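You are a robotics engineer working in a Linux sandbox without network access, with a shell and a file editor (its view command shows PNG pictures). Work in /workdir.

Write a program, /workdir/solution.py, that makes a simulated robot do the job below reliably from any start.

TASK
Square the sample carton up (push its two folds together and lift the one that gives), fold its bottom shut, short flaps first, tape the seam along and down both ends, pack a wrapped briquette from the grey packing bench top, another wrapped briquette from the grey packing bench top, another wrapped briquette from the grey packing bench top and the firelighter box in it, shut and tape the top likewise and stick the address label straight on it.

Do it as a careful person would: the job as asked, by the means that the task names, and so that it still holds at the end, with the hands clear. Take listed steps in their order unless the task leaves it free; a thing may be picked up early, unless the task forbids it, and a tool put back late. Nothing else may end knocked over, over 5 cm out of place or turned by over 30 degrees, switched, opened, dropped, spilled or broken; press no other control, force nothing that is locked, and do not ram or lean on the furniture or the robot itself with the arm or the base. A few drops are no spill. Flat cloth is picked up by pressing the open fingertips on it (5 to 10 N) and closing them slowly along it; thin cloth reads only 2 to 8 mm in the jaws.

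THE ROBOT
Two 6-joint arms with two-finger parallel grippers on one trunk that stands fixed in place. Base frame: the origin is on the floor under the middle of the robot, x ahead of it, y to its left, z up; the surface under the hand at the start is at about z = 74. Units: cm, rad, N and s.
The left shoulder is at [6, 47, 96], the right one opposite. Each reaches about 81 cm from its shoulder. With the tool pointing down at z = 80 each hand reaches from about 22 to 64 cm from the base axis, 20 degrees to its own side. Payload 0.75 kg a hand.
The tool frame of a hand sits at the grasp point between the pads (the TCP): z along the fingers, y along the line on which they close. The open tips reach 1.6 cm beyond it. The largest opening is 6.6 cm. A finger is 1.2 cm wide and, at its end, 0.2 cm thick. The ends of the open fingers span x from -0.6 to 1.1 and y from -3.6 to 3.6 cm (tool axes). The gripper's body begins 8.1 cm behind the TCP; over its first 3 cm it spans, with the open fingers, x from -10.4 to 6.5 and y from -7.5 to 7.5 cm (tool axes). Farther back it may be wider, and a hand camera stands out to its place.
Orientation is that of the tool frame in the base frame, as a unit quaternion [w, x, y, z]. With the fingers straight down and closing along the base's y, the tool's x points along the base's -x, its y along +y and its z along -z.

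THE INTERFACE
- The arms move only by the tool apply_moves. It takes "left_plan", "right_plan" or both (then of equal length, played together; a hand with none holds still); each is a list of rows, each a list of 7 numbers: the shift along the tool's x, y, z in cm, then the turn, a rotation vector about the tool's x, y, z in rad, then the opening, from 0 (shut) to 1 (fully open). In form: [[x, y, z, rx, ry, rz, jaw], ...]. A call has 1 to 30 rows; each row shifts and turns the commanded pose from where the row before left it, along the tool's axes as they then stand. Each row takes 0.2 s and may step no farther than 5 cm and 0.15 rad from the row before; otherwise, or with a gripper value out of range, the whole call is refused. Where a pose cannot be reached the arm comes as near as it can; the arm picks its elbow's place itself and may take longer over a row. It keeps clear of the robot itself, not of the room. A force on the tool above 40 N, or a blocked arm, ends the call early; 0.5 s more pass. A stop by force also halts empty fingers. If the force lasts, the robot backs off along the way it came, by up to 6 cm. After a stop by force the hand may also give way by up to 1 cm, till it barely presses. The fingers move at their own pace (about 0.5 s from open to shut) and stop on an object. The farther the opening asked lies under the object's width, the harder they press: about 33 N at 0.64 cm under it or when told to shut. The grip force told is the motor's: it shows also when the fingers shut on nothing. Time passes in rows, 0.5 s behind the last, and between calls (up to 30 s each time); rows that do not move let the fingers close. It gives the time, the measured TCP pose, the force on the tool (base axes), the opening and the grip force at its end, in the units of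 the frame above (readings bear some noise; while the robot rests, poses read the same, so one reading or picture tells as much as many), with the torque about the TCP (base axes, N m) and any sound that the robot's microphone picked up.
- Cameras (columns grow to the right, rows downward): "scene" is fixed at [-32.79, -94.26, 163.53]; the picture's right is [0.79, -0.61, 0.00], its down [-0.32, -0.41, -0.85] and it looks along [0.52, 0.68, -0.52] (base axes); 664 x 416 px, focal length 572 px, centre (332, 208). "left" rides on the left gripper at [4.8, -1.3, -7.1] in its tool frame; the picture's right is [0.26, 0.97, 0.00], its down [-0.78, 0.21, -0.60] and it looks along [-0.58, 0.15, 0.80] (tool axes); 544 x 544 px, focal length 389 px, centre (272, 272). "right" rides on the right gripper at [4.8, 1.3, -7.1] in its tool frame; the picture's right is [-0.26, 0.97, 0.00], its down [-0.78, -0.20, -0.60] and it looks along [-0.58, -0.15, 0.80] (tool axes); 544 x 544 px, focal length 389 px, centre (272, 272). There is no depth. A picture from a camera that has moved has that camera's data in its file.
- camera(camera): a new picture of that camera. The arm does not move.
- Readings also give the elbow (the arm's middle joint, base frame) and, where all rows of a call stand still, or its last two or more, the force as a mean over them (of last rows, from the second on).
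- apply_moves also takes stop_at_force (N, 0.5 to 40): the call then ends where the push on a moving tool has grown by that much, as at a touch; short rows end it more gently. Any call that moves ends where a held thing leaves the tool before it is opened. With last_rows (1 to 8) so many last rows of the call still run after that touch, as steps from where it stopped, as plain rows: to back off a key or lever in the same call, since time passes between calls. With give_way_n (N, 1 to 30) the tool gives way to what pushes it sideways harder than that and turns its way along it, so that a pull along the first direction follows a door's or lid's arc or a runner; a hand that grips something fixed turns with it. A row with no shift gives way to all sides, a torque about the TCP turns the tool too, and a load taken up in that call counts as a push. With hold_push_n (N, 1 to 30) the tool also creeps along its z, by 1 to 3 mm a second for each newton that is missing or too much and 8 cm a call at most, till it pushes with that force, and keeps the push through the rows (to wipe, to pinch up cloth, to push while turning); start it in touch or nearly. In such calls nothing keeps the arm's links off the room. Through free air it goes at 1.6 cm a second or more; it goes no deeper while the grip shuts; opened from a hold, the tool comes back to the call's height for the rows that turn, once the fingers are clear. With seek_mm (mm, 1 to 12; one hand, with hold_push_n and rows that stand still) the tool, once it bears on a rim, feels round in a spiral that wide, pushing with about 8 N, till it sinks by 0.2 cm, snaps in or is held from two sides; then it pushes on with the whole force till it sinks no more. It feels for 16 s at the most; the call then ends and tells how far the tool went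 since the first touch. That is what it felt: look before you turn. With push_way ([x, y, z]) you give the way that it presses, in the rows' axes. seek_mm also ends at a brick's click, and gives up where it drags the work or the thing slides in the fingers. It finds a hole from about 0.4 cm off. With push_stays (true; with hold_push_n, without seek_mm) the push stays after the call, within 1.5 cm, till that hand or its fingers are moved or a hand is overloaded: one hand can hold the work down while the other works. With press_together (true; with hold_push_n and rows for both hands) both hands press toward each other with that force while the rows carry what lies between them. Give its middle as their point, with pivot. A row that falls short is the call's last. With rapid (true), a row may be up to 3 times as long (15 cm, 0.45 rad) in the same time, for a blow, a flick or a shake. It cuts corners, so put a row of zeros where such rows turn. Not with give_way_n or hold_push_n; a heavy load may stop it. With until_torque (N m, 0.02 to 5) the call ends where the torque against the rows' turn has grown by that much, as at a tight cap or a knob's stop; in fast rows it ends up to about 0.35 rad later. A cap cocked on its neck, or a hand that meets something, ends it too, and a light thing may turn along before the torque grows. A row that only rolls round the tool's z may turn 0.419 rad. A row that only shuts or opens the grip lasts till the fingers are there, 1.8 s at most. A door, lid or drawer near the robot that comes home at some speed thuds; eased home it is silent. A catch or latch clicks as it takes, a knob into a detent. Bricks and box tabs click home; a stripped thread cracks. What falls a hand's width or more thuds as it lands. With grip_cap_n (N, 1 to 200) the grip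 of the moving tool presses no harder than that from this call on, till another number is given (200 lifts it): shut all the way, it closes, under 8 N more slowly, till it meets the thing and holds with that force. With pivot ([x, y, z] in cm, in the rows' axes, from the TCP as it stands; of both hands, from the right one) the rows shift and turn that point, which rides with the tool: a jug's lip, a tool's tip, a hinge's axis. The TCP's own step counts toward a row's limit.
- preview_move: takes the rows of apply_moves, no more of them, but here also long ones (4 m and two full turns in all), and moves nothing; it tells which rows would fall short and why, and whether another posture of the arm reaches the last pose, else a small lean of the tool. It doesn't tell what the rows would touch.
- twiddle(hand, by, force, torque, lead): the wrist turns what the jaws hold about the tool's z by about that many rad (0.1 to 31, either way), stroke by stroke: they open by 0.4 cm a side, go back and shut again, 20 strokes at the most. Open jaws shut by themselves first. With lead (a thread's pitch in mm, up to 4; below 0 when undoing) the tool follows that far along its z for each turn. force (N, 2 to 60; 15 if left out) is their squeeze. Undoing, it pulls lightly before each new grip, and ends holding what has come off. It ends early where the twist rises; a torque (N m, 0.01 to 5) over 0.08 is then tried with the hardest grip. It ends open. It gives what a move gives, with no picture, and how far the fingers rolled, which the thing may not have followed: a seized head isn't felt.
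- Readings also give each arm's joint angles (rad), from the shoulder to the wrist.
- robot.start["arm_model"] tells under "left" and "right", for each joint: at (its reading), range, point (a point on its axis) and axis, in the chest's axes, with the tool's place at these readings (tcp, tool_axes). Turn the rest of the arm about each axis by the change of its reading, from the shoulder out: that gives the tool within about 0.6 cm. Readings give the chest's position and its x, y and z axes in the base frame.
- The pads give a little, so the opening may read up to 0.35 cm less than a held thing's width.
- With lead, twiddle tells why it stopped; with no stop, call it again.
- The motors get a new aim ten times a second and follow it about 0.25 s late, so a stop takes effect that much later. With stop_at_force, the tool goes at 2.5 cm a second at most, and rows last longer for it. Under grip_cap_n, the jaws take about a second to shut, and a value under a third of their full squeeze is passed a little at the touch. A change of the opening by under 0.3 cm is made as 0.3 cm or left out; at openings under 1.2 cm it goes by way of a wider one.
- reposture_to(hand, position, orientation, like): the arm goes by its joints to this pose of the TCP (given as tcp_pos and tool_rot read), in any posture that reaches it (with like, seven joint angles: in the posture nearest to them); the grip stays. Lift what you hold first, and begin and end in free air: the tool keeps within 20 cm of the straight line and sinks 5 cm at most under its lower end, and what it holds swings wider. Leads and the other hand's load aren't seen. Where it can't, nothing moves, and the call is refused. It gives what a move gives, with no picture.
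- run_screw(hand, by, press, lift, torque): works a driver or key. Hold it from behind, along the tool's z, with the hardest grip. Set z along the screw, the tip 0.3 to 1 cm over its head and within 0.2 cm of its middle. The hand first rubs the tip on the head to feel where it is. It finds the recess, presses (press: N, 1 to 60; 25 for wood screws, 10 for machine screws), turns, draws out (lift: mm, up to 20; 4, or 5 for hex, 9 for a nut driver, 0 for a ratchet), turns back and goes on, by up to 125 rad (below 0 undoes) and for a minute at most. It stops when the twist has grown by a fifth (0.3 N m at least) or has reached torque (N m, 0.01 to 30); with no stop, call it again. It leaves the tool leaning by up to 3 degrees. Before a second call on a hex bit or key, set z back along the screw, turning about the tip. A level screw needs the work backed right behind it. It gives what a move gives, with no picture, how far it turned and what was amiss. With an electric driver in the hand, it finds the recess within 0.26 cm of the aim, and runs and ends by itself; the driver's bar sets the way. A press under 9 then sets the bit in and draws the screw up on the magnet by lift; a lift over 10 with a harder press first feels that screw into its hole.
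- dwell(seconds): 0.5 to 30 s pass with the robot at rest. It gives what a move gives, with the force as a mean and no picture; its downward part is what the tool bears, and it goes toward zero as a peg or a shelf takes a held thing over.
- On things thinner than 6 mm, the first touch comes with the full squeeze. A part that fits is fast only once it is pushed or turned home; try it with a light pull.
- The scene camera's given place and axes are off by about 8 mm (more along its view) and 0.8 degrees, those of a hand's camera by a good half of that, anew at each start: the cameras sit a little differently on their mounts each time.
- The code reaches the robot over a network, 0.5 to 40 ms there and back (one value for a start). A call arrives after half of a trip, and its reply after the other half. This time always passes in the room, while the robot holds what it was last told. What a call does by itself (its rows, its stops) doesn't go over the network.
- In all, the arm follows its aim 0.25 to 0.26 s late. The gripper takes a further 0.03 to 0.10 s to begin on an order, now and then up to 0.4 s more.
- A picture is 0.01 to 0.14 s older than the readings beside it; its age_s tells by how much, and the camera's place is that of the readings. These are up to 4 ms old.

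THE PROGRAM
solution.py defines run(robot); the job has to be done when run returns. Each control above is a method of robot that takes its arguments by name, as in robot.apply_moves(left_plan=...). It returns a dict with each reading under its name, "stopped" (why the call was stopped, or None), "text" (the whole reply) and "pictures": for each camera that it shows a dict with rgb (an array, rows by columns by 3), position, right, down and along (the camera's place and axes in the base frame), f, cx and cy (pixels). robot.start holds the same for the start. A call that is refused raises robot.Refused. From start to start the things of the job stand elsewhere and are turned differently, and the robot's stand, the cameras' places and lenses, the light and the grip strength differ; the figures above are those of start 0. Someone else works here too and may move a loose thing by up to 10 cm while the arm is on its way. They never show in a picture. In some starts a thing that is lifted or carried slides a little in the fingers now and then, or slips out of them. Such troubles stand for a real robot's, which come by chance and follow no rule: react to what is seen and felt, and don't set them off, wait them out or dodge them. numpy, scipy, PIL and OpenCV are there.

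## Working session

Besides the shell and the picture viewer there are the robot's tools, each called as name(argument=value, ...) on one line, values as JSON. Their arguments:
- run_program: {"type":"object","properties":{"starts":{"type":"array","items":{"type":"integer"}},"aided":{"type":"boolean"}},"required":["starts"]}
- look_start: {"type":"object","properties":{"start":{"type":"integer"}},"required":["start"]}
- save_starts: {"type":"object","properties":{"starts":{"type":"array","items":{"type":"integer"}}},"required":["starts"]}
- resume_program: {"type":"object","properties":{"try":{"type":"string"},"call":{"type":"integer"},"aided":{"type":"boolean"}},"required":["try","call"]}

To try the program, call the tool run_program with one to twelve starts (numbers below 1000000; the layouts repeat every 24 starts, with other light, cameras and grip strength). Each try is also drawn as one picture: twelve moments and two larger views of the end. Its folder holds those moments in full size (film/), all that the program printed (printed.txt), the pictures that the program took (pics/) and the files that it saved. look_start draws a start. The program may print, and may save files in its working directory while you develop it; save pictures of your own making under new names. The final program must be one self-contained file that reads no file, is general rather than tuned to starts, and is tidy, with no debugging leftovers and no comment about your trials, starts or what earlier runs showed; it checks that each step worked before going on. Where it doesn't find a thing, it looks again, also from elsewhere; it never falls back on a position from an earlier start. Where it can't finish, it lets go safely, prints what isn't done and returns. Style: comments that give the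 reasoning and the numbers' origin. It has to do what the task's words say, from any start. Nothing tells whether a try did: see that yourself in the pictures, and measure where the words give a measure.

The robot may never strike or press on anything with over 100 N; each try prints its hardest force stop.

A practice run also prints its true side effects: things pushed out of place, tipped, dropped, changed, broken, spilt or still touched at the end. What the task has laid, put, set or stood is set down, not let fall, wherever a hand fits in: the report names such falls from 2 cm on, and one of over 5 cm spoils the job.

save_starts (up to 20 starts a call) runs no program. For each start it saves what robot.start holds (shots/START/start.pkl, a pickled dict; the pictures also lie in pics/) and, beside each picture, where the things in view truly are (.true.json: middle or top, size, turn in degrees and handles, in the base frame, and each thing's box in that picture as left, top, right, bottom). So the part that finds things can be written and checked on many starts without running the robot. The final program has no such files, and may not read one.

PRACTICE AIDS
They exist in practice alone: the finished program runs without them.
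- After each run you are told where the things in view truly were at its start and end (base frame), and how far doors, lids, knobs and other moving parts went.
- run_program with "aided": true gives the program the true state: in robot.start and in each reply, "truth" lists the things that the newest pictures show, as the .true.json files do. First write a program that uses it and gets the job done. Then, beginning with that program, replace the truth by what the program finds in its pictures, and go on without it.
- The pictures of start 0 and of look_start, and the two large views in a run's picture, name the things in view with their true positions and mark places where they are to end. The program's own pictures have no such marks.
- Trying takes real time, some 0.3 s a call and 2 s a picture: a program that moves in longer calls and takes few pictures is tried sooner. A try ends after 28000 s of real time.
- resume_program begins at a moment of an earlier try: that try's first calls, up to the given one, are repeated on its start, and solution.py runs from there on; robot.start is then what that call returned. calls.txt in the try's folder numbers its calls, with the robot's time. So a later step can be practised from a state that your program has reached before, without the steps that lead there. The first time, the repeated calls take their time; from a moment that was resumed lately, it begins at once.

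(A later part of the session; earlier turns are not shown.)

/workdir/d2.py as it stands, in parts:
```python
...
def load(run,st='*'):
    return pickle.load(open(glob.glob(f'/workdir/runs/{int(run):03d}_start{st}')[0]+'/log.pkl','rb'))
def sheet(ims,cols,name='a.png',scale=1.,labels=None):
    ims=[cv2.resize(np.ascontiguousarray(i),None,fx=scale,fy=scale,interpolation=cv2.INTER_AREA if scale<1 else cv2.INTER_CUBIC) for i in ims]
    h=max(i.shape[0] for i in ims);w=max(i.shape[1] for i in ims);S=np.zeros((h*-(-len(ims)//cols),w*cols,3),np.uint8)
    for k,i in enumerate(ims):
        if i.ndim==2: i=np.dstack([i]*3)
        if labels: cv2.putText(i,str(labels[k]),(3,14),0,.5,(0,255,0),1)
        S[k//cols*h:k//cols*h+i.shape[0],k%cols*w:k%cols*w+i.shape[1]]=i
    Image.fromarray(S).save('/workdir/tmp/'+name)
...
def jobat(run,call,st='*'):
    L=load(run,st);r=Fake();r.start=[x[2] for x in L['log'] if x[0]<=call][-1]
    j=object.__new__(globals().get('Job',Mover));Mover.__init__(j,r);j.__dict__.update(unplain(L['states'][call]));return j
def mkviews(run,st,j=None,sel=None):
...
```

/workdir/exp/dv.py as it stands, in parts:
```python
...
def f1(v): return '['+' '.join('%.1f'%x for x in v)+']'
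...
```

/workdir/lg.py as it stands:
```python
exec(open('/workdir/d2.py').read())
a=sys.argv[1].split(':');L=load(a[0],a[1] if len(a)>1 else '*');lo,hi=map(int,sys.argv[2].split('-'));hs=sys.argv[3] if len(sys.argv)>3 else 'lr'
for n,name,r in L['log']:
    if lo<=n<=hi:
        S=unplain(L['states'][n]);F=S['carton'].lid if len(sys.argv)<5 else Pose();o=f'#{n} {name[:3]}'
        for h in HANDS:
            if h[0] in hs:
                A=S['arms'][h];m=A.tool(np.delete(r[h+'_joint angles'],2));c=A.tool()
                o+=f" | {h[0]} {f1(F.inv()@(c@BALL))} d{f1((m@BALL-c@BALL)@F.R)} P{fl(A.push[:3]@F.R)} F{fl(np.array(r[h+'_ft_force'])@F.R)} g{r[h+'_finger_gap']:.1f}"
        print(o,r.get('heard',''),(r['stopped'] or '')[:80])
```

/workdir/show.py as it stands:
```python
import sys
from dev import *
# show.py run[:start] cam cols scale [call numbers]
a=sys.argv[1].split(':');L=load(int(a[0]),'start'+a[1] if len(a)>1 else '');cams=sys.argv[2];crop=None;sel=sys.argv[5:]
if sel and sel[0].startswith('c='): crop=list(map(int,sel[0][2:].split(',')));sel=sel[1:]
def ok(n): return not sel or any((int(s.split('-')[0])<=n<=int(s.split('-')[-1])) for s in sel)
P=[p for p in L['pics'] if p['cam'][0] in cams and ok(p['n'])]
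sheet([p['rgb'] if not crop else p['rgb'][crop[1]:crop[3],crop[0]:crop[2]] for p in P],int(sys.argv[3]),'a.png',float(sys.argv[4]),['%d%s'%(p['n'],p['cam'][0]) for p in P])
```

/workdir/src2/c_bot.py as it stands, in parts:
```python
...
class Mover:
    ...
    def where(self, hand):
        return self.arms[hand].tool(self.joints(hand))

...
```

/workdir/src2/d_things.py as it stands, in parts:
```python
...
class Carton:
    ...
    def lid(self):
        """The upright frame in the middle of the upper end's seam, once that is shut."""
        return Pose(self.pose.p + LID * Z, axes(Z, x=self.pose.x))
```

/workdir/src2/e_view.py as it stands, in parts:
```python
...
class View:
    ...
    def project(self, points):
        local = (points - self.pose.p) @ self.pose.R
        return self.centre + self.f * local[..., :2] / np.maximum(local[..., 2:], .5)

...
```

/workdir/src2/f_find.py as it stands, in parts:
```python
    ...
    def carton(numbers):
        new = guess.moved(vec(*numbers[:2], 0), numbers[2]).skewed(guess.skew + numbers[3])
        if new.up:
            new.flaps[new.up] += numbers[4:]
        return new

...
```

```bash
cd /workdir && grep -v "^#[0-9]* l \[" runs/065_start27/printed.txt | head -50 | cut -c1-170; ./py show.py 65 lr 2 1 386-400
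```

```text
== 5 tack the bottom shut @250 t=560.8
  #256 carton [36.6 19.6 71.6] 89 [54 84 54 85] sh 0.82 err [-0.2 -0.4 0.0 -0.3] true 88 [54 97 53 98]
  #261 carton [36.6 19.8 71.8] 88 [90 90 90 90] sh 0.84 err [-0.1 -0.3 0.0 -0.2] true 88 [91 97 91 98]
  #264 tape gun [30.0 49.2 11.2] 
   in hand [-0.5 0.0 -0.0] [0.0 -0.2 0.0]
#276 [-1.1 4.0][0 4] roller [-0.9 -0.1 3.2] tilt 25 inh [-0.1 -0.9 -0.2] C [0.3 0.0 -0.0 0.2][91 97 91 98] F [0 1 -4] g2.18 
#278 [-1.1 0.0][0 4] roller [-1.3 -0.4 0.1] tilt 26 inh [-0.2 -0.8 0.5] C [0.3 0.0 -0.0 0.2][91 97 91 98] F [0 -1 4] g2.18 rip
#280 [-0.8 -0.0][0 -4] roller [-1.4 -0.5 0.1] tilt 27 inh [-0.2 -1.0 -0.2] C [0.3 0.0 -0.0 0.2][91 100 91 98] F [2 -1 11] g2.18 
#282 [9.1 -0.0][0 -2] roller [8.0 -0.1 0.2] tilt 28 inh [-0.0 -0.4 -0.9] C [0.3 0.1 -0.0 0.1][91 100 91 98] F [-2 -3 4] g2.18 rip, rip, rip
#284 [11.4 -0.0][0 -0] roller [10.4 -0.0 0.1] tilt 32 inh [-0.1 -0.7 -1.0] C [0.3 0.1 -0.0 0.0][91 100 91 98] F [-1 -1 4] g2.18 rip
#286 [12.5 -0.3][0 0] roller [11.4 -0.2 -0.0] tilt 48 inh [-0.1 -1.0 -1.6] C [0.3 0.1 -0.0 0.0][91 100 91 98] F [0 -0 4] g2.18 
#288 [13.0 -1.2][-1 2] roller [11.6 0.0 -0.2] tilt 60 inh [0.0 -0.1 -1.3] C [0.3 0.1 -0.0 0.0][91 100 91 98] F [-1 -1 4] g2.18 
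#290 [12.1 -1.8][-3 4] roller [10.3 0.1 -0.3] tilt 68 inh [0.1 0.1 -1.3] C [0.3 0.1 -0.0 0.0][91 100 91 98] F [1 -1 3] g2.18 
#292 [11.9 -3.6][-5 4] roller [9.0 0.0 -0.2] tilt 75 inh [0.1 -0.7 -4.5] C [0.3 0.1 -0.0 0.0][91 100 91 98] F [2 -1 5] g2.23 rip
#294 [11.9 -5.8][-5 4] roller [8.0 -0.1 -0.4] tilt 83 inh [0.2 -1.6 -9.8] C [0.3 0.1 -0.0 0.0][91 100 91 98] F [1 -1 6] g2.39 rip
#296 [12.0 -6.0][-3 4] roller [7.3 -0.6 -0.3] tilt 74 inh [0.2 -2.5 -11.7] C [0.3 0.1 -0.0 0.0][91 100 91 98] F [2 -0 4] g2.45 
#298 [12.0 -6.1][-3 4] roller [7.0 -0.9 -0.3] tilt 72 inh [0.1 -2.7 -12.0] C [0.3 0.1 -0.0 0.0][91 100 91 98] F [2 -1 3] g2.47 
#300 [11.9 -6.1][-3 4] roller [6.6 -1.1 -0.2] tilt 70 inh [0.1 -3.1 -13.1] C [0.3 0.1 -0.0 0.0][91 100 91 98] F [3 -2 4] g2.48 
#302 [11.9 -6.1][-3 4] roller [6.3 -1.3 -0.1] tilt 68 inh [0.1 -3.3 -13.4] C [0.3 0.1 -0.0 0.0][91 100 91 98] F [2 0 6] g2.50 rip
#304 [11.9 -6.1][-3 4] roller [5.8 -1.4 -0.1] tilt 66 inh [0.1 -3.7 -14.1] C [0.3 0.1 -0.0 0.0][91 100 91 98] F [1 0 6] g2.52 
#306 [11.9 -6.2][-3 4] roller [5.3 -1.5 -0.1] tilt 64 inh [0.1 -3.8 -14.7] C [0.3 0.0 -0.0 0.2][91 100 91 98] F [2 -1 5] g2.56 
#308 [11.9 -6.2][-3 4] roller [4.7 -1.7 -0.0] tilt 63 inh [0.1 -4.2 -16.5] C [0.3 0.0 -0.0 0.2][91 100 91 98] F [2 -1 6] g2.59 
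#310 [11.9 -6.2][-3 4] roller [4.5 -1.8 -0.1] tilt 61 inh [0.1 -4.3 -16.3] C [0.3 0.0 -0.0 0.1][91 100 91 98] F [2 1 7] g2.59 
#312 [15.9 -6.6][0 4] roller [10.0 -1.9 -0.1] tilt 74 inh [0.0 -5.7 -20.5] C [0.3 0.0 -0.0 0.1][91 100 91 99] F [-3 2 6] g2.75 
#314 [17.9 6.1][0 4] roller [18.6 -1.8 4.4] tilt 41 inh [-1.6 -8.0 3.3] C [0.3 0.0 -0.0 0.2][91 100 91 99] F [0 -1 -7] g2.21 snap, rip
  #318 carton [36.4 19.7 71.5] 88 [90 90 93 90] sh 0.86 err [-0.2 -0.4 0.0 -0.4] true 88 [91 nan 91 99]
== 6 tape the bottom @318 t=637.6
#319 r [ 35.   -1.5 104.9] d [ 0.3 -0.1 -0.3] r0.2 F [4. 3. 0.] g 6.61  {'heard': 'snap'}
  #321 carton [36.4 19.7 71.6] 88 [89 90 89 90] sh 0.86 err [-0.3 -0.4 0.0 -0.4] true 88 [91 nan 91 99]
   in hand [-0.3 0.0 0.6] [0.0 -1.8 0.0]
#329 [-13.5 4.1][0 4] roller [-12.6 -0.0 3.8] tilt -36 inh [-0.7 -3.5 0.6] C [0.4 -0.1 -0.0 0.3][90 nan 91 99] F [5 2 -4] g2.18 
#331 [-13.5 -7.1][0 4] roller [-12.7 -0.2 -7.4] tilt -36 inh [-0.8 -4.4 0.4] C [0.4 -0.1 -0.0 0.3][90 nan 91 99] F [-0 -1 -2] g2.18 
#333 [-12.4 -7.1][0 4] roller [-12.1 0.1 -8.3] tilt -35 inh [-0.7 -3.8 -0.0] C [0.4 -0.1 -0.0 0.3][90 nan 91 99] F [-8 -2 -6] g2.18 
#335 [-11.9 -6.5][7 4] roller [-12.0 0.1 -8.5] tilt -34 inh [-0.4 -3.5 -3.8] C [0.4 -0.1 -0.0 0.3][90 nan 91 99] F [-9 -0 -5] g2.23 
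#337 [-11.8 -1.0][6 4] roller [-12.0 -0.3 -3.5] tilt -33 inh [-0.5 -4.3 -6.0] C [0.4 -0.1 -0.0 0.3][90 nan 91 99] F [-6 0 -7] g2.29 rip
#339 [-12.5 -1.5][0 4] roller [-12.1 -0.1 -3.3] tilt -33 inh [-0.6 -4.0 -3.6] C [0.4 -0.1 -0.0 0.3][90 nan 91 99] F [-1 1 -6] g2.23 
#341 [-12.7 0.9][0 4] roller [-12.3 -0.3 -0.3] tilt -20 inh [-0.8 -4.6 -1.1] C [0.4 -0.1 -0.0 0.3][90 nan 91 99] F [-6 -2 -6] g2.18 
#343 [-10.2 0.8][1 4] roller [-11.0 0.0 -0.1] tilt 2 inh [-0.7 -4.2 -1.1] C [0.4 -0.1 -0.0 0.3][90 nan 91 99] F [-6 -1 -2] g2.18 
#345 [-10.2 0.0][1 4] roller [-11.3 -0.0 -0.2] tilt 2 inh [-0.7 -4.0 -1.5] C [0.4 -0.1 -0.0 0.3][90 nan 91 99] F [-4 1 3] g2.18 rip
#347 [-10.5 -0.0][1 -4] roller [-11.7 0.8 -2.1] tilt 4 inh [-0.6 -3.8 -0.9] C [0.4 -0.1 -0.0 0.3][90 nan 91 99] F [-4 0 -2] g2.18 rip
#349 [-2.9 0.0][1 -4] roller [-11.3 1.8 -1.4] tilt 32 inh [0.4 -2.8 -17.1] C [0.8 -0.3 -0.0 -1.6][90 nan 91 99] F [-10 -2 -4] g2.63 
#351 [10.6 0.0][1 -4] roller [3.8 0.5 0.1] tilt 32 inh [0.7 -1.7 -18.5] C [0.7 -0.3 -0.0 -1.7][90 nan 91 99] F [-2 -1 6] g2.70 rip, rip, rip
#353 [10.6 0.0][1 4] roller [5.8 0.4 0.1] tilt 26 inh [0.5 -1.6 -14.4] C [0.7 -0.3 -0.0 -1.7][90 nan 91 99] F [-0 1 3] g2.56 rip
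#355 [13.5 0.5][1 4] roller [14.0 1.3 -0.8] tilt 29 inh [0.1 0.4 -0.4] C [0.7 -0.3 -0.0 -1.7][90 nan 91 99] F [-0 2 -5] g2.18 
#357 [13.5 0.4][1 4] roller [13.5 1.1 -0.7] tilt 61 inh [-0.0 0.1 0.5] C [0.7 -0.3 -0.0 -1.7][90 nan 91 99] F [-2 1 -4] g2.18 
#359 [13.3 -2.2][0 2] roller [14.0 1.0 -3.6] tilt 61 inh [-0.1 -0.2 0.9] C [0.7 -0.3 -0.0 -1.7][90 nan 91 99] F [2 -0 -2] g2.18 
#361 [12.4 -2.2][0 2] roller [13.7 1.2 -3.7] tilt 60 inh [0.1 1.0 0.9] C [0.6 -0.2 -0.0 -0.6][90 nan 91 99] F [6 -2 -5] g2.18 
#363 [12.0 -1.6][-6 2] roller [13.5 1.1 -4.8] tilt 56 inh [-0.5 -0.2 8.5] C [0.4 -0.0 -0.0 0.5][90 nan 91 99] F [7 -0 -4] g2.36 rip
#365 [12.0 -6.4][-6 2] roller [13.7 1.3 -9.9] tilt 55 inh [-0.5 0.1 10.3] C [0.4 -0.0 -0.0 0.5][90 nan 91 99] F [6 1 -2] g2.39 rip
#367 [12.0 -6.6][-3 4] roller [13.9 1.1 -9.0] tilt 43 inh [-0.6 -0.2 10.1] C [0.4 -0.0 -0.0 0.5][90 nan 91 99] F [5 -3 -6] g2.39 
```

View /workdir/tmp/a.png

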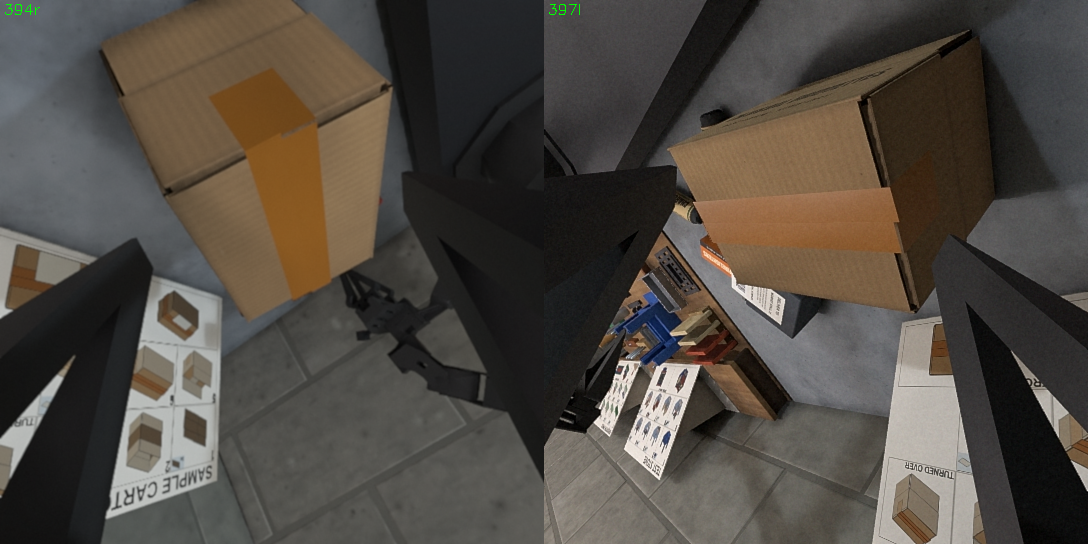

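```bash
cd /workdir && ./py lg.py 64 204-219 | sed 's/ g0.0//g'; ./py lg.py 64 229-244| sed 's/ g0.0//g'
```

```text
#204 app | l [-5.5 8.3 -2.2] d[0.0 0.1 -0.2] P[0 0 0] F[1 4 1] | r [-5.5 -6.8 5.8] d[-0.1 -0.0 -0.7] P[0 0 0] F[10 -3 1]  
#205 app | l [-5.5 8.3 -2.2] d[0.0 -0.0 -0.3] P[0 -2 0] F[2 5 1] | r [-5.5 -5.7 5.5] d[0.0 0.4 -0.4] P[0 3 -1] F[8 -5 1]  
#206 app | l [-5.5 8.3 -2.2] d[-0.0 -0.0 -0.2] P[0 -3 0] F[1 5 -1] | r [-5.5 -4.8 5.0] d[0.1 1.1 -0.2] P[-0 5 -2] F[7 -4 4]  
#207 app | l [-5.5 8.3 -2.2] d[-0.0 -0.0 -0.2] P[0 -2 0] F[1 4 -1] | r [-5.5 -4.8 5.0] d[0.0 1.2 -0.2] P[0 4 -2] F[3 -2 1]  
#208 app | l [-5.5 8.3 -2.2] d[-0.0 -0.0 -0.2] P[0 -2 0] F[1 3 0] | r [-5.5 -4.8 5.0] d[0.0 0.8 -0.2] P[0 3 -2] F[9 -4 3]  
#209 app | l [-5.5 8.3 -2.2] d[-0.0 0.0 -0.2] P[0 -1 0] F[1 2 0] | r [-5.5 -4.0 4.6] d[-0.1 -0.3 0.1] P[0 2 -2] F[6 -3 3]  
#210 app | l [-5.5 8.3 -2.2] d[-0.1 -0.0 -0.2] P[0 -1 0] F[2 4 -1] | r [-5.5 -3.4 4.0] d[-0.2 -1.1 -0.1] P[1 1 -3] F[8 -4 4]  
#211 app | l [-5.5 8.3 -2.2] d[-0.0 -0.0 -0.2] P[0 -1 0] F[1 3 -1] | r [-5.5 -2.9 3.4] d[-0.2 -1.8 0.3] P[1 1 -3] F[4 -5 4]  
#212 app | l [-5.5 8.3 -2.2] d[-0.1 0.0 -0.2] P[0 -2 0] F[2 4 -0] | r [-5.5 -2.9 3.4] d[-0.1 -0.6 0.3] P[1 3 -4] F[-0 -4 4]  
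#213 app | l [-5.5 8.3 -2.2] d[-0.1 0.0 -0.3] P[0 -2 0] F[-0 3 -1] | r [-5.5 -2.4 2.8] d[0.0 0.7 0.1] P[2 3 -5] F[1 -2 5]  
#214 app | l [-5.5 8.3 -2.2] d[-0.1 0.0 -0.2] P[0 -1 0] F[1 3 0] | r [-5.5 -2.1 2.0] d[-0.1 0.5 -0.1] P[2 1 -5] F[2 -0 6]  
#215 app | l [-5.5 8.3 -2.2] d[-0.2 -0.0 -0.2] P[0 0 0] F[-0 1 1] | r [-5.5 -1.8 1.2] d[-0.1 -0.2 -0.2] P[2 -0 -5] F[-1 0 4]  
#216 app | l [-5.5 8.3 -2.2] d[-0.2 -0.0 -0.2] P[-0 1 0] F[0 -0 1] | r [-5.5 -1.7 0.4] d[-0.1 -0.4 0.2] P[3 -1 -5] F[1 -0 6]  
#217 app | l [-5.5 8.3 -2.2] d[-0.2 -0.0 -0.2] P[-0 0 0] F[1 2 0] | r [-5.5 -1.7 0.4] d[-0.0 -0.4 -0.0] P[3 -1 -5] F[1 -1 6]  
#218 dwe | l [-5.5 8.3 -2.2] d[-0.2 -0.1 -0.2] P[-0 0 0] F[1 1 1] | r [-5.5 -1.7 0.4] d[-0.0 -0.4 -0.0] P[3 -1 -5] F[0 1 7]  
#219 app | l [-5.5 10.8 -2.2] d[0.1 -0.0 -0.1] P[0 0 0] F[-1 -2 -1] | r [-5.5 -1.7 8.4] d[-0.0 -0.0 -0.6] P[0 0 0] F[1 0 -3]  
#229 app | l [-5.5 9.8 5.6] d[0.1 0.1 -0.1] P[0 0 0] F[3 5 -2] | r [-5.5 -8.3 -2.1] d[-0.1 -0.0 -0.7] P[0 0 0] F[8 -4 -2]  
#230 app | l [-5.5 8.7 5.8] d[-0.0 0.0 -0.1] P[-0 -3 -2] F[2 6 -1] | r [-5.5 -8.3 -2.1] d[-0.2 -0.0 -0.7] P[-0 2 0] F[-1 -2 -2]  
#231 app | l [-5.5 7.5 5.9] d[0.1 -0.0 -0.2] P[-0 -6 -4] F[1 6 2] | r [-5.5 -8.3 -2.1] d[-0.2 -0.2 -0.6] P[0 3 0] F[4 -5 -2]  
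#232 app | l [-5.5 6.5 5.7] d[0.1 -0.1 -0.1] P[-0 -6 -3] F[2 9 2] | r [-5.5 -8.3 -2.1] d[-0.2 -0.5 -0.7] P[-0 3 0] F[1 -4 -3]  
#233 app | l [-5.5 5.5 5.4] d[-0.1 0.1 0.1] P[-0 -5 -3] F[3 10 4] | r [-5.5 -8.3 -2.1] d[-0.3 -0.7 -0.6] P[-0 3 0] F[-2 -4 -2]  
#234 app | l [-5.5 4.6 4.9] d[-0.2 0.3 0.2] P[-0 -6 -3] F[2 11 3] | r [-5.5 -8.3 -2.1] d[-0.4 -1.4 -0.5] P[0 3 0] F[2 -7 -2]  
#235 app | l [-5.5 3.9 4.5] d[-0.2 0.4 0.1] P[-0 -6 -4] F[2 10 4] | r [-5.5 -8.3 -2.1] d[-0.5 -1.6 -0.5] P[-0 4 0] F[4 -9 -2]  
#236 app | l [-5.5 3.3 4.0] d[0.5 -0.4 0.0] P[-0 -6 -5] F[2 7 3] | r [-5.5 -8.3 -2.1] d[-0.1 -0.1 -0.5] P[0 4 0] F[8 -7 -1]  
#237 app | l [-5.5 2.8 3.4] d[0.3 -0.3 -0.1] P[-1 -5 -6] F[2 6 4] | r [-5.5 -8.3 -2.1] d[-0.1 -0.1 -0.2] P[-0 3 0] F[-1 -3 -0]  
#238 app | l [-5.5 2.4 2.7] d[0.3 -0.2 -0.2] P[-1 -3 -6] F[3 7 5] | r [-5.5 -8.3 -2.1] d[-0.1 -0.1 -0.2] P[0 2 0] F[-1 -2 -1]  
#239 app | l [-5.5 2.0 2.0] d[0.1 -0.0 -0.1] P[-2 -2 -6] F[3 5 4] | r [-5.5 -8.3 -2.1] d[-0.1 -0.1 -0.2] P[-0 1 0] F[-0 -1 -2]  
#240 app | l [-5.5 1.8 1.2] d[-0.1 -0.0 -0.0] P[-2 -1 -6] F[0 0 6] | r [-5.5 -8.3 -2.1] d[-0.1 -0.2 0.0] P[0 1 0] F[7 -5 -2]  
#241 app | l [-5.5 1.7 0.4] d[-0.2 0.1 0.1] P[-2 -0 -6] F[0 -1 12] | r [-5.5 -8.3 -2.1] d[-0.1 -0.1 -0.2] P[0 0 0] F[4 -3 -1]  
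#242 app | l [-5.5 1.7 0.4] d[-0.2 0.1 0.1] P[-1 -0 -6] F[-0 -1 14] | r [-5.5 -8.3 -2.1] d[-0.0 -0.1 -0.1] P[-0 0 0] F[4 -2 -1]  
#243 dwe | l [-5.5 1.7 0.4] d[-0.2 0.2 0.1] P[-1 -0 -6] F[-0 0 12] | r [-5.5 -8.3 -2.1] d[-0.1 -0.2 0.2] P[-0 0 0] F[2 -1 0]  
#244 app | l [-5.5 1.7 8.4] d[-0.1 0.0 -0.0] P[0 0 0] F[-0 1 -1] | r [-5.5 -10.8 -2.2] d[0.0 -0.0 0.5] P[0 0 0] F[-8 4 1]  
```

```bash
cd /workdir && cat d2.py | cut -c1-220; cat py; cat dev.py | head -30 | cut -c1-200
```

```text
import glob,pickle,sys,json
from PIL import Image,ImageDraw
for _f in sorted(glob.glob('/workdir/src2/*.py'))+['/workdir/exp/dv.py']: exec(compile(open(_f).read(),_f,'exec'))
def load(run,st='*'):
    return pickle.load(open(glob.glob(f'/workdir/runs/{int(run):03d}_start{st}')[0]+'/log.pkl','rb'))
def sheet(ims,cols,name='a.png',scale=1.,labels=None):
    ims=[cv2.resize(np.ascontiguousarray(i),None,fx=scale,fy=scale,interpolation=cv2.INTER_AREA if scale<1 else cv2.INTER_CUBIC) for i in ims]
    h=max(i.shape[0] for i in ims);w=max(i.shape[1] for i in ims);S=np.zeros((h*-(-len(ims)//cols),w*cols,3),np.uint8)
    for k,i in enumerate(ims):
        if i.ndim==2: i=np.dstack([i]*3)
        if labels: cv2.putText(i,str(labels[k]),(3,14),0,.5,(0,255,0),1)
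        S[k//cols*h:k//cols*h+i.shape[0],k%cols*w:k%cols*w+i.shape[1]]=i
    Image.fromarray(S).save('/workdir/tmp/'+name)
class Fake:
    class Refused(Exception): pass
def jobat(run,call,st='*'):
    L=load(run,st);r=Fake();r.start=[x[2] for x in L['log'] if x[0]<=call][-1]
    j=object.__new__(globals().get('Job',Mover));Mover.__init__(j,r);j.__dict__.update(unplain(L['states'][call]));return j
def mkviews(run,st,j=None,sel=None):
    L=load(run,st);V=[]
    arms=j.arms if j else unplain(L['states'][max(L['states'])])['arms']
    for p in L['pics']:
        h=p['cam']
        if h=='scene' or (sel and not sel(p)): continue
        r=p['read'];q=lambda h:np.delete(r[h+'_joint angles'],2);o=OTHER[h]
        if arms[h].camera is None: arms[h].camera=arms[h].tool(q(h),False).inv()@Pose(p['position'],axes(p['along'],x=p['right']))
        v=View(p,arms[h],q(h),r[h+'_finger_gap'],arms[o].spheres(q(o),r[o+'_finger_gap']));v.truth=p['truth'];v.n=p['n'];v.pic=p;V.append(v)
    return V
def masked(v):
    im=v.rgb.copy();im[cv2.morphologyEx(v.free,cv2.MORPH_GRADIENT,np.ones((3,3)))>0]=(0,255,0);return np.clip(im,0,255).astype(np.uint8)
def prep(V):
    arms=[[v.arm for v in V if v.arm.hand==h][0] for h in HANDS]
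    for a in arms:
        a.mount=a.camera;T=np.hstack([v.tones()[:2,v.free>0][:,::50] for v in V[:6] if v.arm is a]);a.cast=np.median(T[:,T[0]<np.median(T[0])],1)
    return arms
def truths(V):
    T={};B={}
    for v in V:
        for t in v.truth or []:
            if t['name']=='wrapped briquette': B[tuple(t['centre'])]=t
            else: T[t['name'].replace('sample carton ','')]=t
    return T,list(B.values())
def draw(v,solids,im=None,col=(255,0,255)):
    im=masked(v) if im is None else im
    for s in solids: cv2.polylines(im,[cv2.convexHull(np.int32((v.project(s)*8).round()))],True,col,1,cv2.LINE_AA,3)
    return im
def calviews(run,st):
    import os
    f=f'/workdir/tmp/cv{run}_{st}.pkl';V=mkviews(run,st);arms=prep(V)
    for v in V:
        T=Pose(v.pic['position'],axes(v.pic['along'],x=v.pic['right']))@v.arm.mount.inv();v.q=v.arm.solve(T.p[None],T.R[None],v.q[3])[0];v.place()
    if os.path.exists(f):
        A,x=pickle.load(open(f,'rb'))
        for a,b in zip(arms,unplain(A)): a.__dict__.update(b.__dict__)
        for v in V: v.place();v.mask()
    else:
        x=calibrate(arms,V,find_flat_carton(V[:6]))[0];pickle.dump((plain(arms),x),open(f,'wb'))
    T,B=truths(V);C=truecarton(T);F=flat(x[:2],x[2],0)@flat(C.pose.p,bearing(C.pose.x),0).inv()
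    return V,T,B,F,x[:3]
def ortho(V,frame,a,b,res=.1):
    us,vs=np.meshgrid(np.arange(-a,a,res),np.arange(b,-b,-res));P=frame@np.stack([us,vs,us*0],-1)
    def q(v):
        u=v.project(P[::10,::10]).astype(np.float32);return cv2.remap(v.free,u,None,cv2.INTER_NEAREST).mean()+unit(v.pose.p-frame.p)[2]*.7
    v=max(V,key=q);u=v.project(P).astype(np.float32);t=v.tones();t[2]-=np.median(t[2][v.free>0]);t[:2]-=v.arm.cast[:,None,None]
    return cv2.remap(v.rgb,u,None,cv2.INTER_LINEAR).astype(np.uint8),cv2.remap(np.float32(t.transpose(1,2,0).copy()),u,None,cv2.INTER_LINEAR),us,vs
def plan_view(j,extra=(),s=4):
    im=np.full((150*s,80*s,3),255,np.uint8);P=lambda p:np.int32(np.c_[(p[:,0]-10)*s,(95-p[:,1])*s])
    for x in range(20,90,10): cv2.line(im,((x-10)*s,0),((x-10)*s,150*s),(225,)*3);cv2.putText(im,str(x),((x-10)*s,150*s-3),0,.3,(0,0,0))
    for y in range(-50,100,10): cv2.line(im,(0,(95-y)*s),(80*s,(95-y)*s),(225,)*3);cv2.putText(im,str(y),(0,(95-y)*s),0,.3,(0,0,0))
    cv2.line(im,(int((j.front-10)*s),0),(int((j.front-10)*s),150*s),(0,150,0))
    for n,B in list(j.world.items())+[('x',extra)]:
        if n in('bench','robot'): continue
        for b in B: cv2.polylines(im,[cv2.convexHull(P(corners_of(b)))],True,(200,120,0) if n=='carton' else (255,0,255) if n=='x' else (0,0,0))
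    return im
#!/bin/bash
PYTHONPATH=/workdir:$PYTHONPATH OMP_NUM_THREADS=1 OPENBLAS_NUM_THREADS=1 exec python3 "$@"
exec(open('/workdir/src/lib0.py').read())
import glob
from PIL import Image
def load(n,st=''): return pickle.load(open(glob.glob(f'/workdir/runs/{n:03d}_*{st}')[0]+'/log.pkl','rb'))
def camRT(p): return np.column_stack([p['right'],p['down'],p['along']]),np.array(p['position'])
def proj(P,R,t,p):
    c=(np.asarray(P,float)-t)@R;return c[...,:2]/c[...,2:]*p['f']+A(p['cx'],p['cy'])-.5
def sheet(ims,cols,out,scale=1,labels=None):
    ims=[cv2.resize(np.ascontiguousarray(i),None,fx=scale,fy=scale,interpolation=cv2.INTER_AREA if scale<1 else cv2.INTER_CUBIC) for i in ims]
    h=max(i.shape[0] for i in ims);w=max(i.shape[1] for i in ims);rows=-(-len(ims)//cols)
    M=np.zeros((h*rows,w*cols,3),np.uint8)
    for k,i in enumerate(ims):
        if i.ndim==2: i=np.dstack([i]*3)
        if labels: cv2.putText(i,str(labels[k]),(3,14),0,.5,(0,255,0),1)
        M[k//cols*h:k//cols*h+i.shape[0],k%cols*w:k%cols*w+i.shape[1]]=i
    Image.fromarray(M).save('/workdir/tmp/'+out)
def rq(p,h): return np.delete(p['read'][h+'_joint angles'],2)
def tcam(p):
    h=p['cam'];R,t=camRT(p)
    if h=='scene': return R,t
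    q=rq(p,h);p0,R0=fk(h,q);p1,R1=tfk(h,q)
    return R1@R0.T@R,p1+R1@R0.T@(t-p0)
def rect(p,o,a,b,ra,rb,px=25,grid=1):
    U,V=np.meshgrid(np.arange(*ra,1/px),np.arange(*rb,1/px));W=o+U[...,None]*a+V[...,None]*b
    uv=proj(W,*tcam(p),p).astype(np.float32);im=cv2.remap(p['rgb'],uv[...,0],uv[...,1],cv2.INTER_CUBIC)
    im=(255*(im/255.)**.6).astype(np.uint8)
    for k in range(int(np.ceil(ra[0])),int(ra[1])):
        if k%grid==0: im[::(2 if k%5==0 else 8),int((k-ra[0])*px)]=(255,0,0) if k==0 else (0,255,0)
    for k in range(int(np.ceil(rb[0])),int(rb[1])):
        if k%grid==0: im[int((k-rb[0])*px),::(2 if k%5==0 else 8)]=(255,0,0) if k==0 else (0,255,0)
```

```bash
cd /workdir && cat > unf.py <<'E'
# unf.py RUN[:start] CALL ... : the lid and both end walls unfolded, from the last two hand pictures up to CALL
exec(open('/workdir/d2.py').read())
def unfolded(run,st,call,res=.06,stats=False):
    j=jobat(run,call+1 if call+1 in load(run,st)['states'] else call,st);V=mkviews(run,st,j,lambda p:call-12<p['n']<=call)[-2:];lid=j.carton.lid
    u,v=np.meshgrid(np.arange(-21.3,21.3,res),np.arange(8,-8,-res));P=lid@np.stack([np.clip(u,-11.3,11.3),v,-np.maximum(abs(u)-11.3,0)],-1)
    ims=[cv2.remap(w.rgb,np.float32(w.project(P)),None,cv2.INTER_LINEAR) for w in V];im=np.where((u<0)[...,None],*ims)
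    if stats:
        for w,I in zip(V,ims):
            l=np.log(I+6);warm=l[...,0]-l[...,2]-w.arm.cast[0];red=l[...,0]-l[...,1]-w.arm.cast[1]
            for a,b in((-14,-12.5),(-8,-4),(4,8),(12.5,14)): m=(u>a)&(u<b);print(w.arm.hand,a,*[(f1(np.median(I[k],0)),'%.2f %.2f'%(np.median(warm[k]),np.median(red[k]))) for k in(m&(abs(v)<1),m&(abs(abs(v)-5.5)<1))])
    im=np.uint8(255*np.clip(im/np.percentile(im,99),0,1)**.6)
    for x in range(-20,21):
        c=int((np.sign(x)*(abs(x)+.3*(abs(x)>10))+21.3)/res);im[:(14 if abs(x) in(0,11,16) else 5),c]=(0,0,255)
    im[len(im)//2,::12]=(0,0,255);return im
if __name__=='__main__':
    A=sys.argv[1:];st='-s' in A;A=[a for a in A if a!='-s']
    sheet([unfolded(r.split(':')[0],(r.split(':')+['*'])[1],int(c),stats=st) for r,c in zip(A[::2],A[1::2])],1 if len(A)<5 else 2,labels=A[::2])
E
./py unf.py 65 397 -s
```

```text
right -14 ('[111.5 71.1 26.4]', '1.37 0.46') ('[115.4 93.6 68.5]', '0.58 0.24')
right -8 ('[135.3 87.5 33.2]', '1.37 0.46') ('[129.5 106.2 78.4]', '0.56 0.23')
right 4 ('[133.5 86.7 34.8]', '1.32 0.45') ('[126.1 103.3 76.7]', '0.56 0.23')
right 12.5 ('[132.2 86.1 35.0]', '1.31 0.45') ('[124.8 102.2 75.5]', '0.56 0.23')
left -14 ('[153.9 109.9 76.9]', '0.66 0.32') ('[138.8 109.2 78.5]', '0.55 0.23')
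left -8 ('[152.3 106.0 70.3]', '0.74 0.35') ('[134.4 104.9 74.8]', '0.54 0.23')
left 4 ('[146.6 99.6 62.2]', '0.81 0.37') ('[128.5 100.5 71.8]', '0.55 0.23')
left 12.5 ('[59.4 38.0 19.9]', '0.94 0.40') ('[50.2 38.1 23.7]', '0.65 0.25')
```

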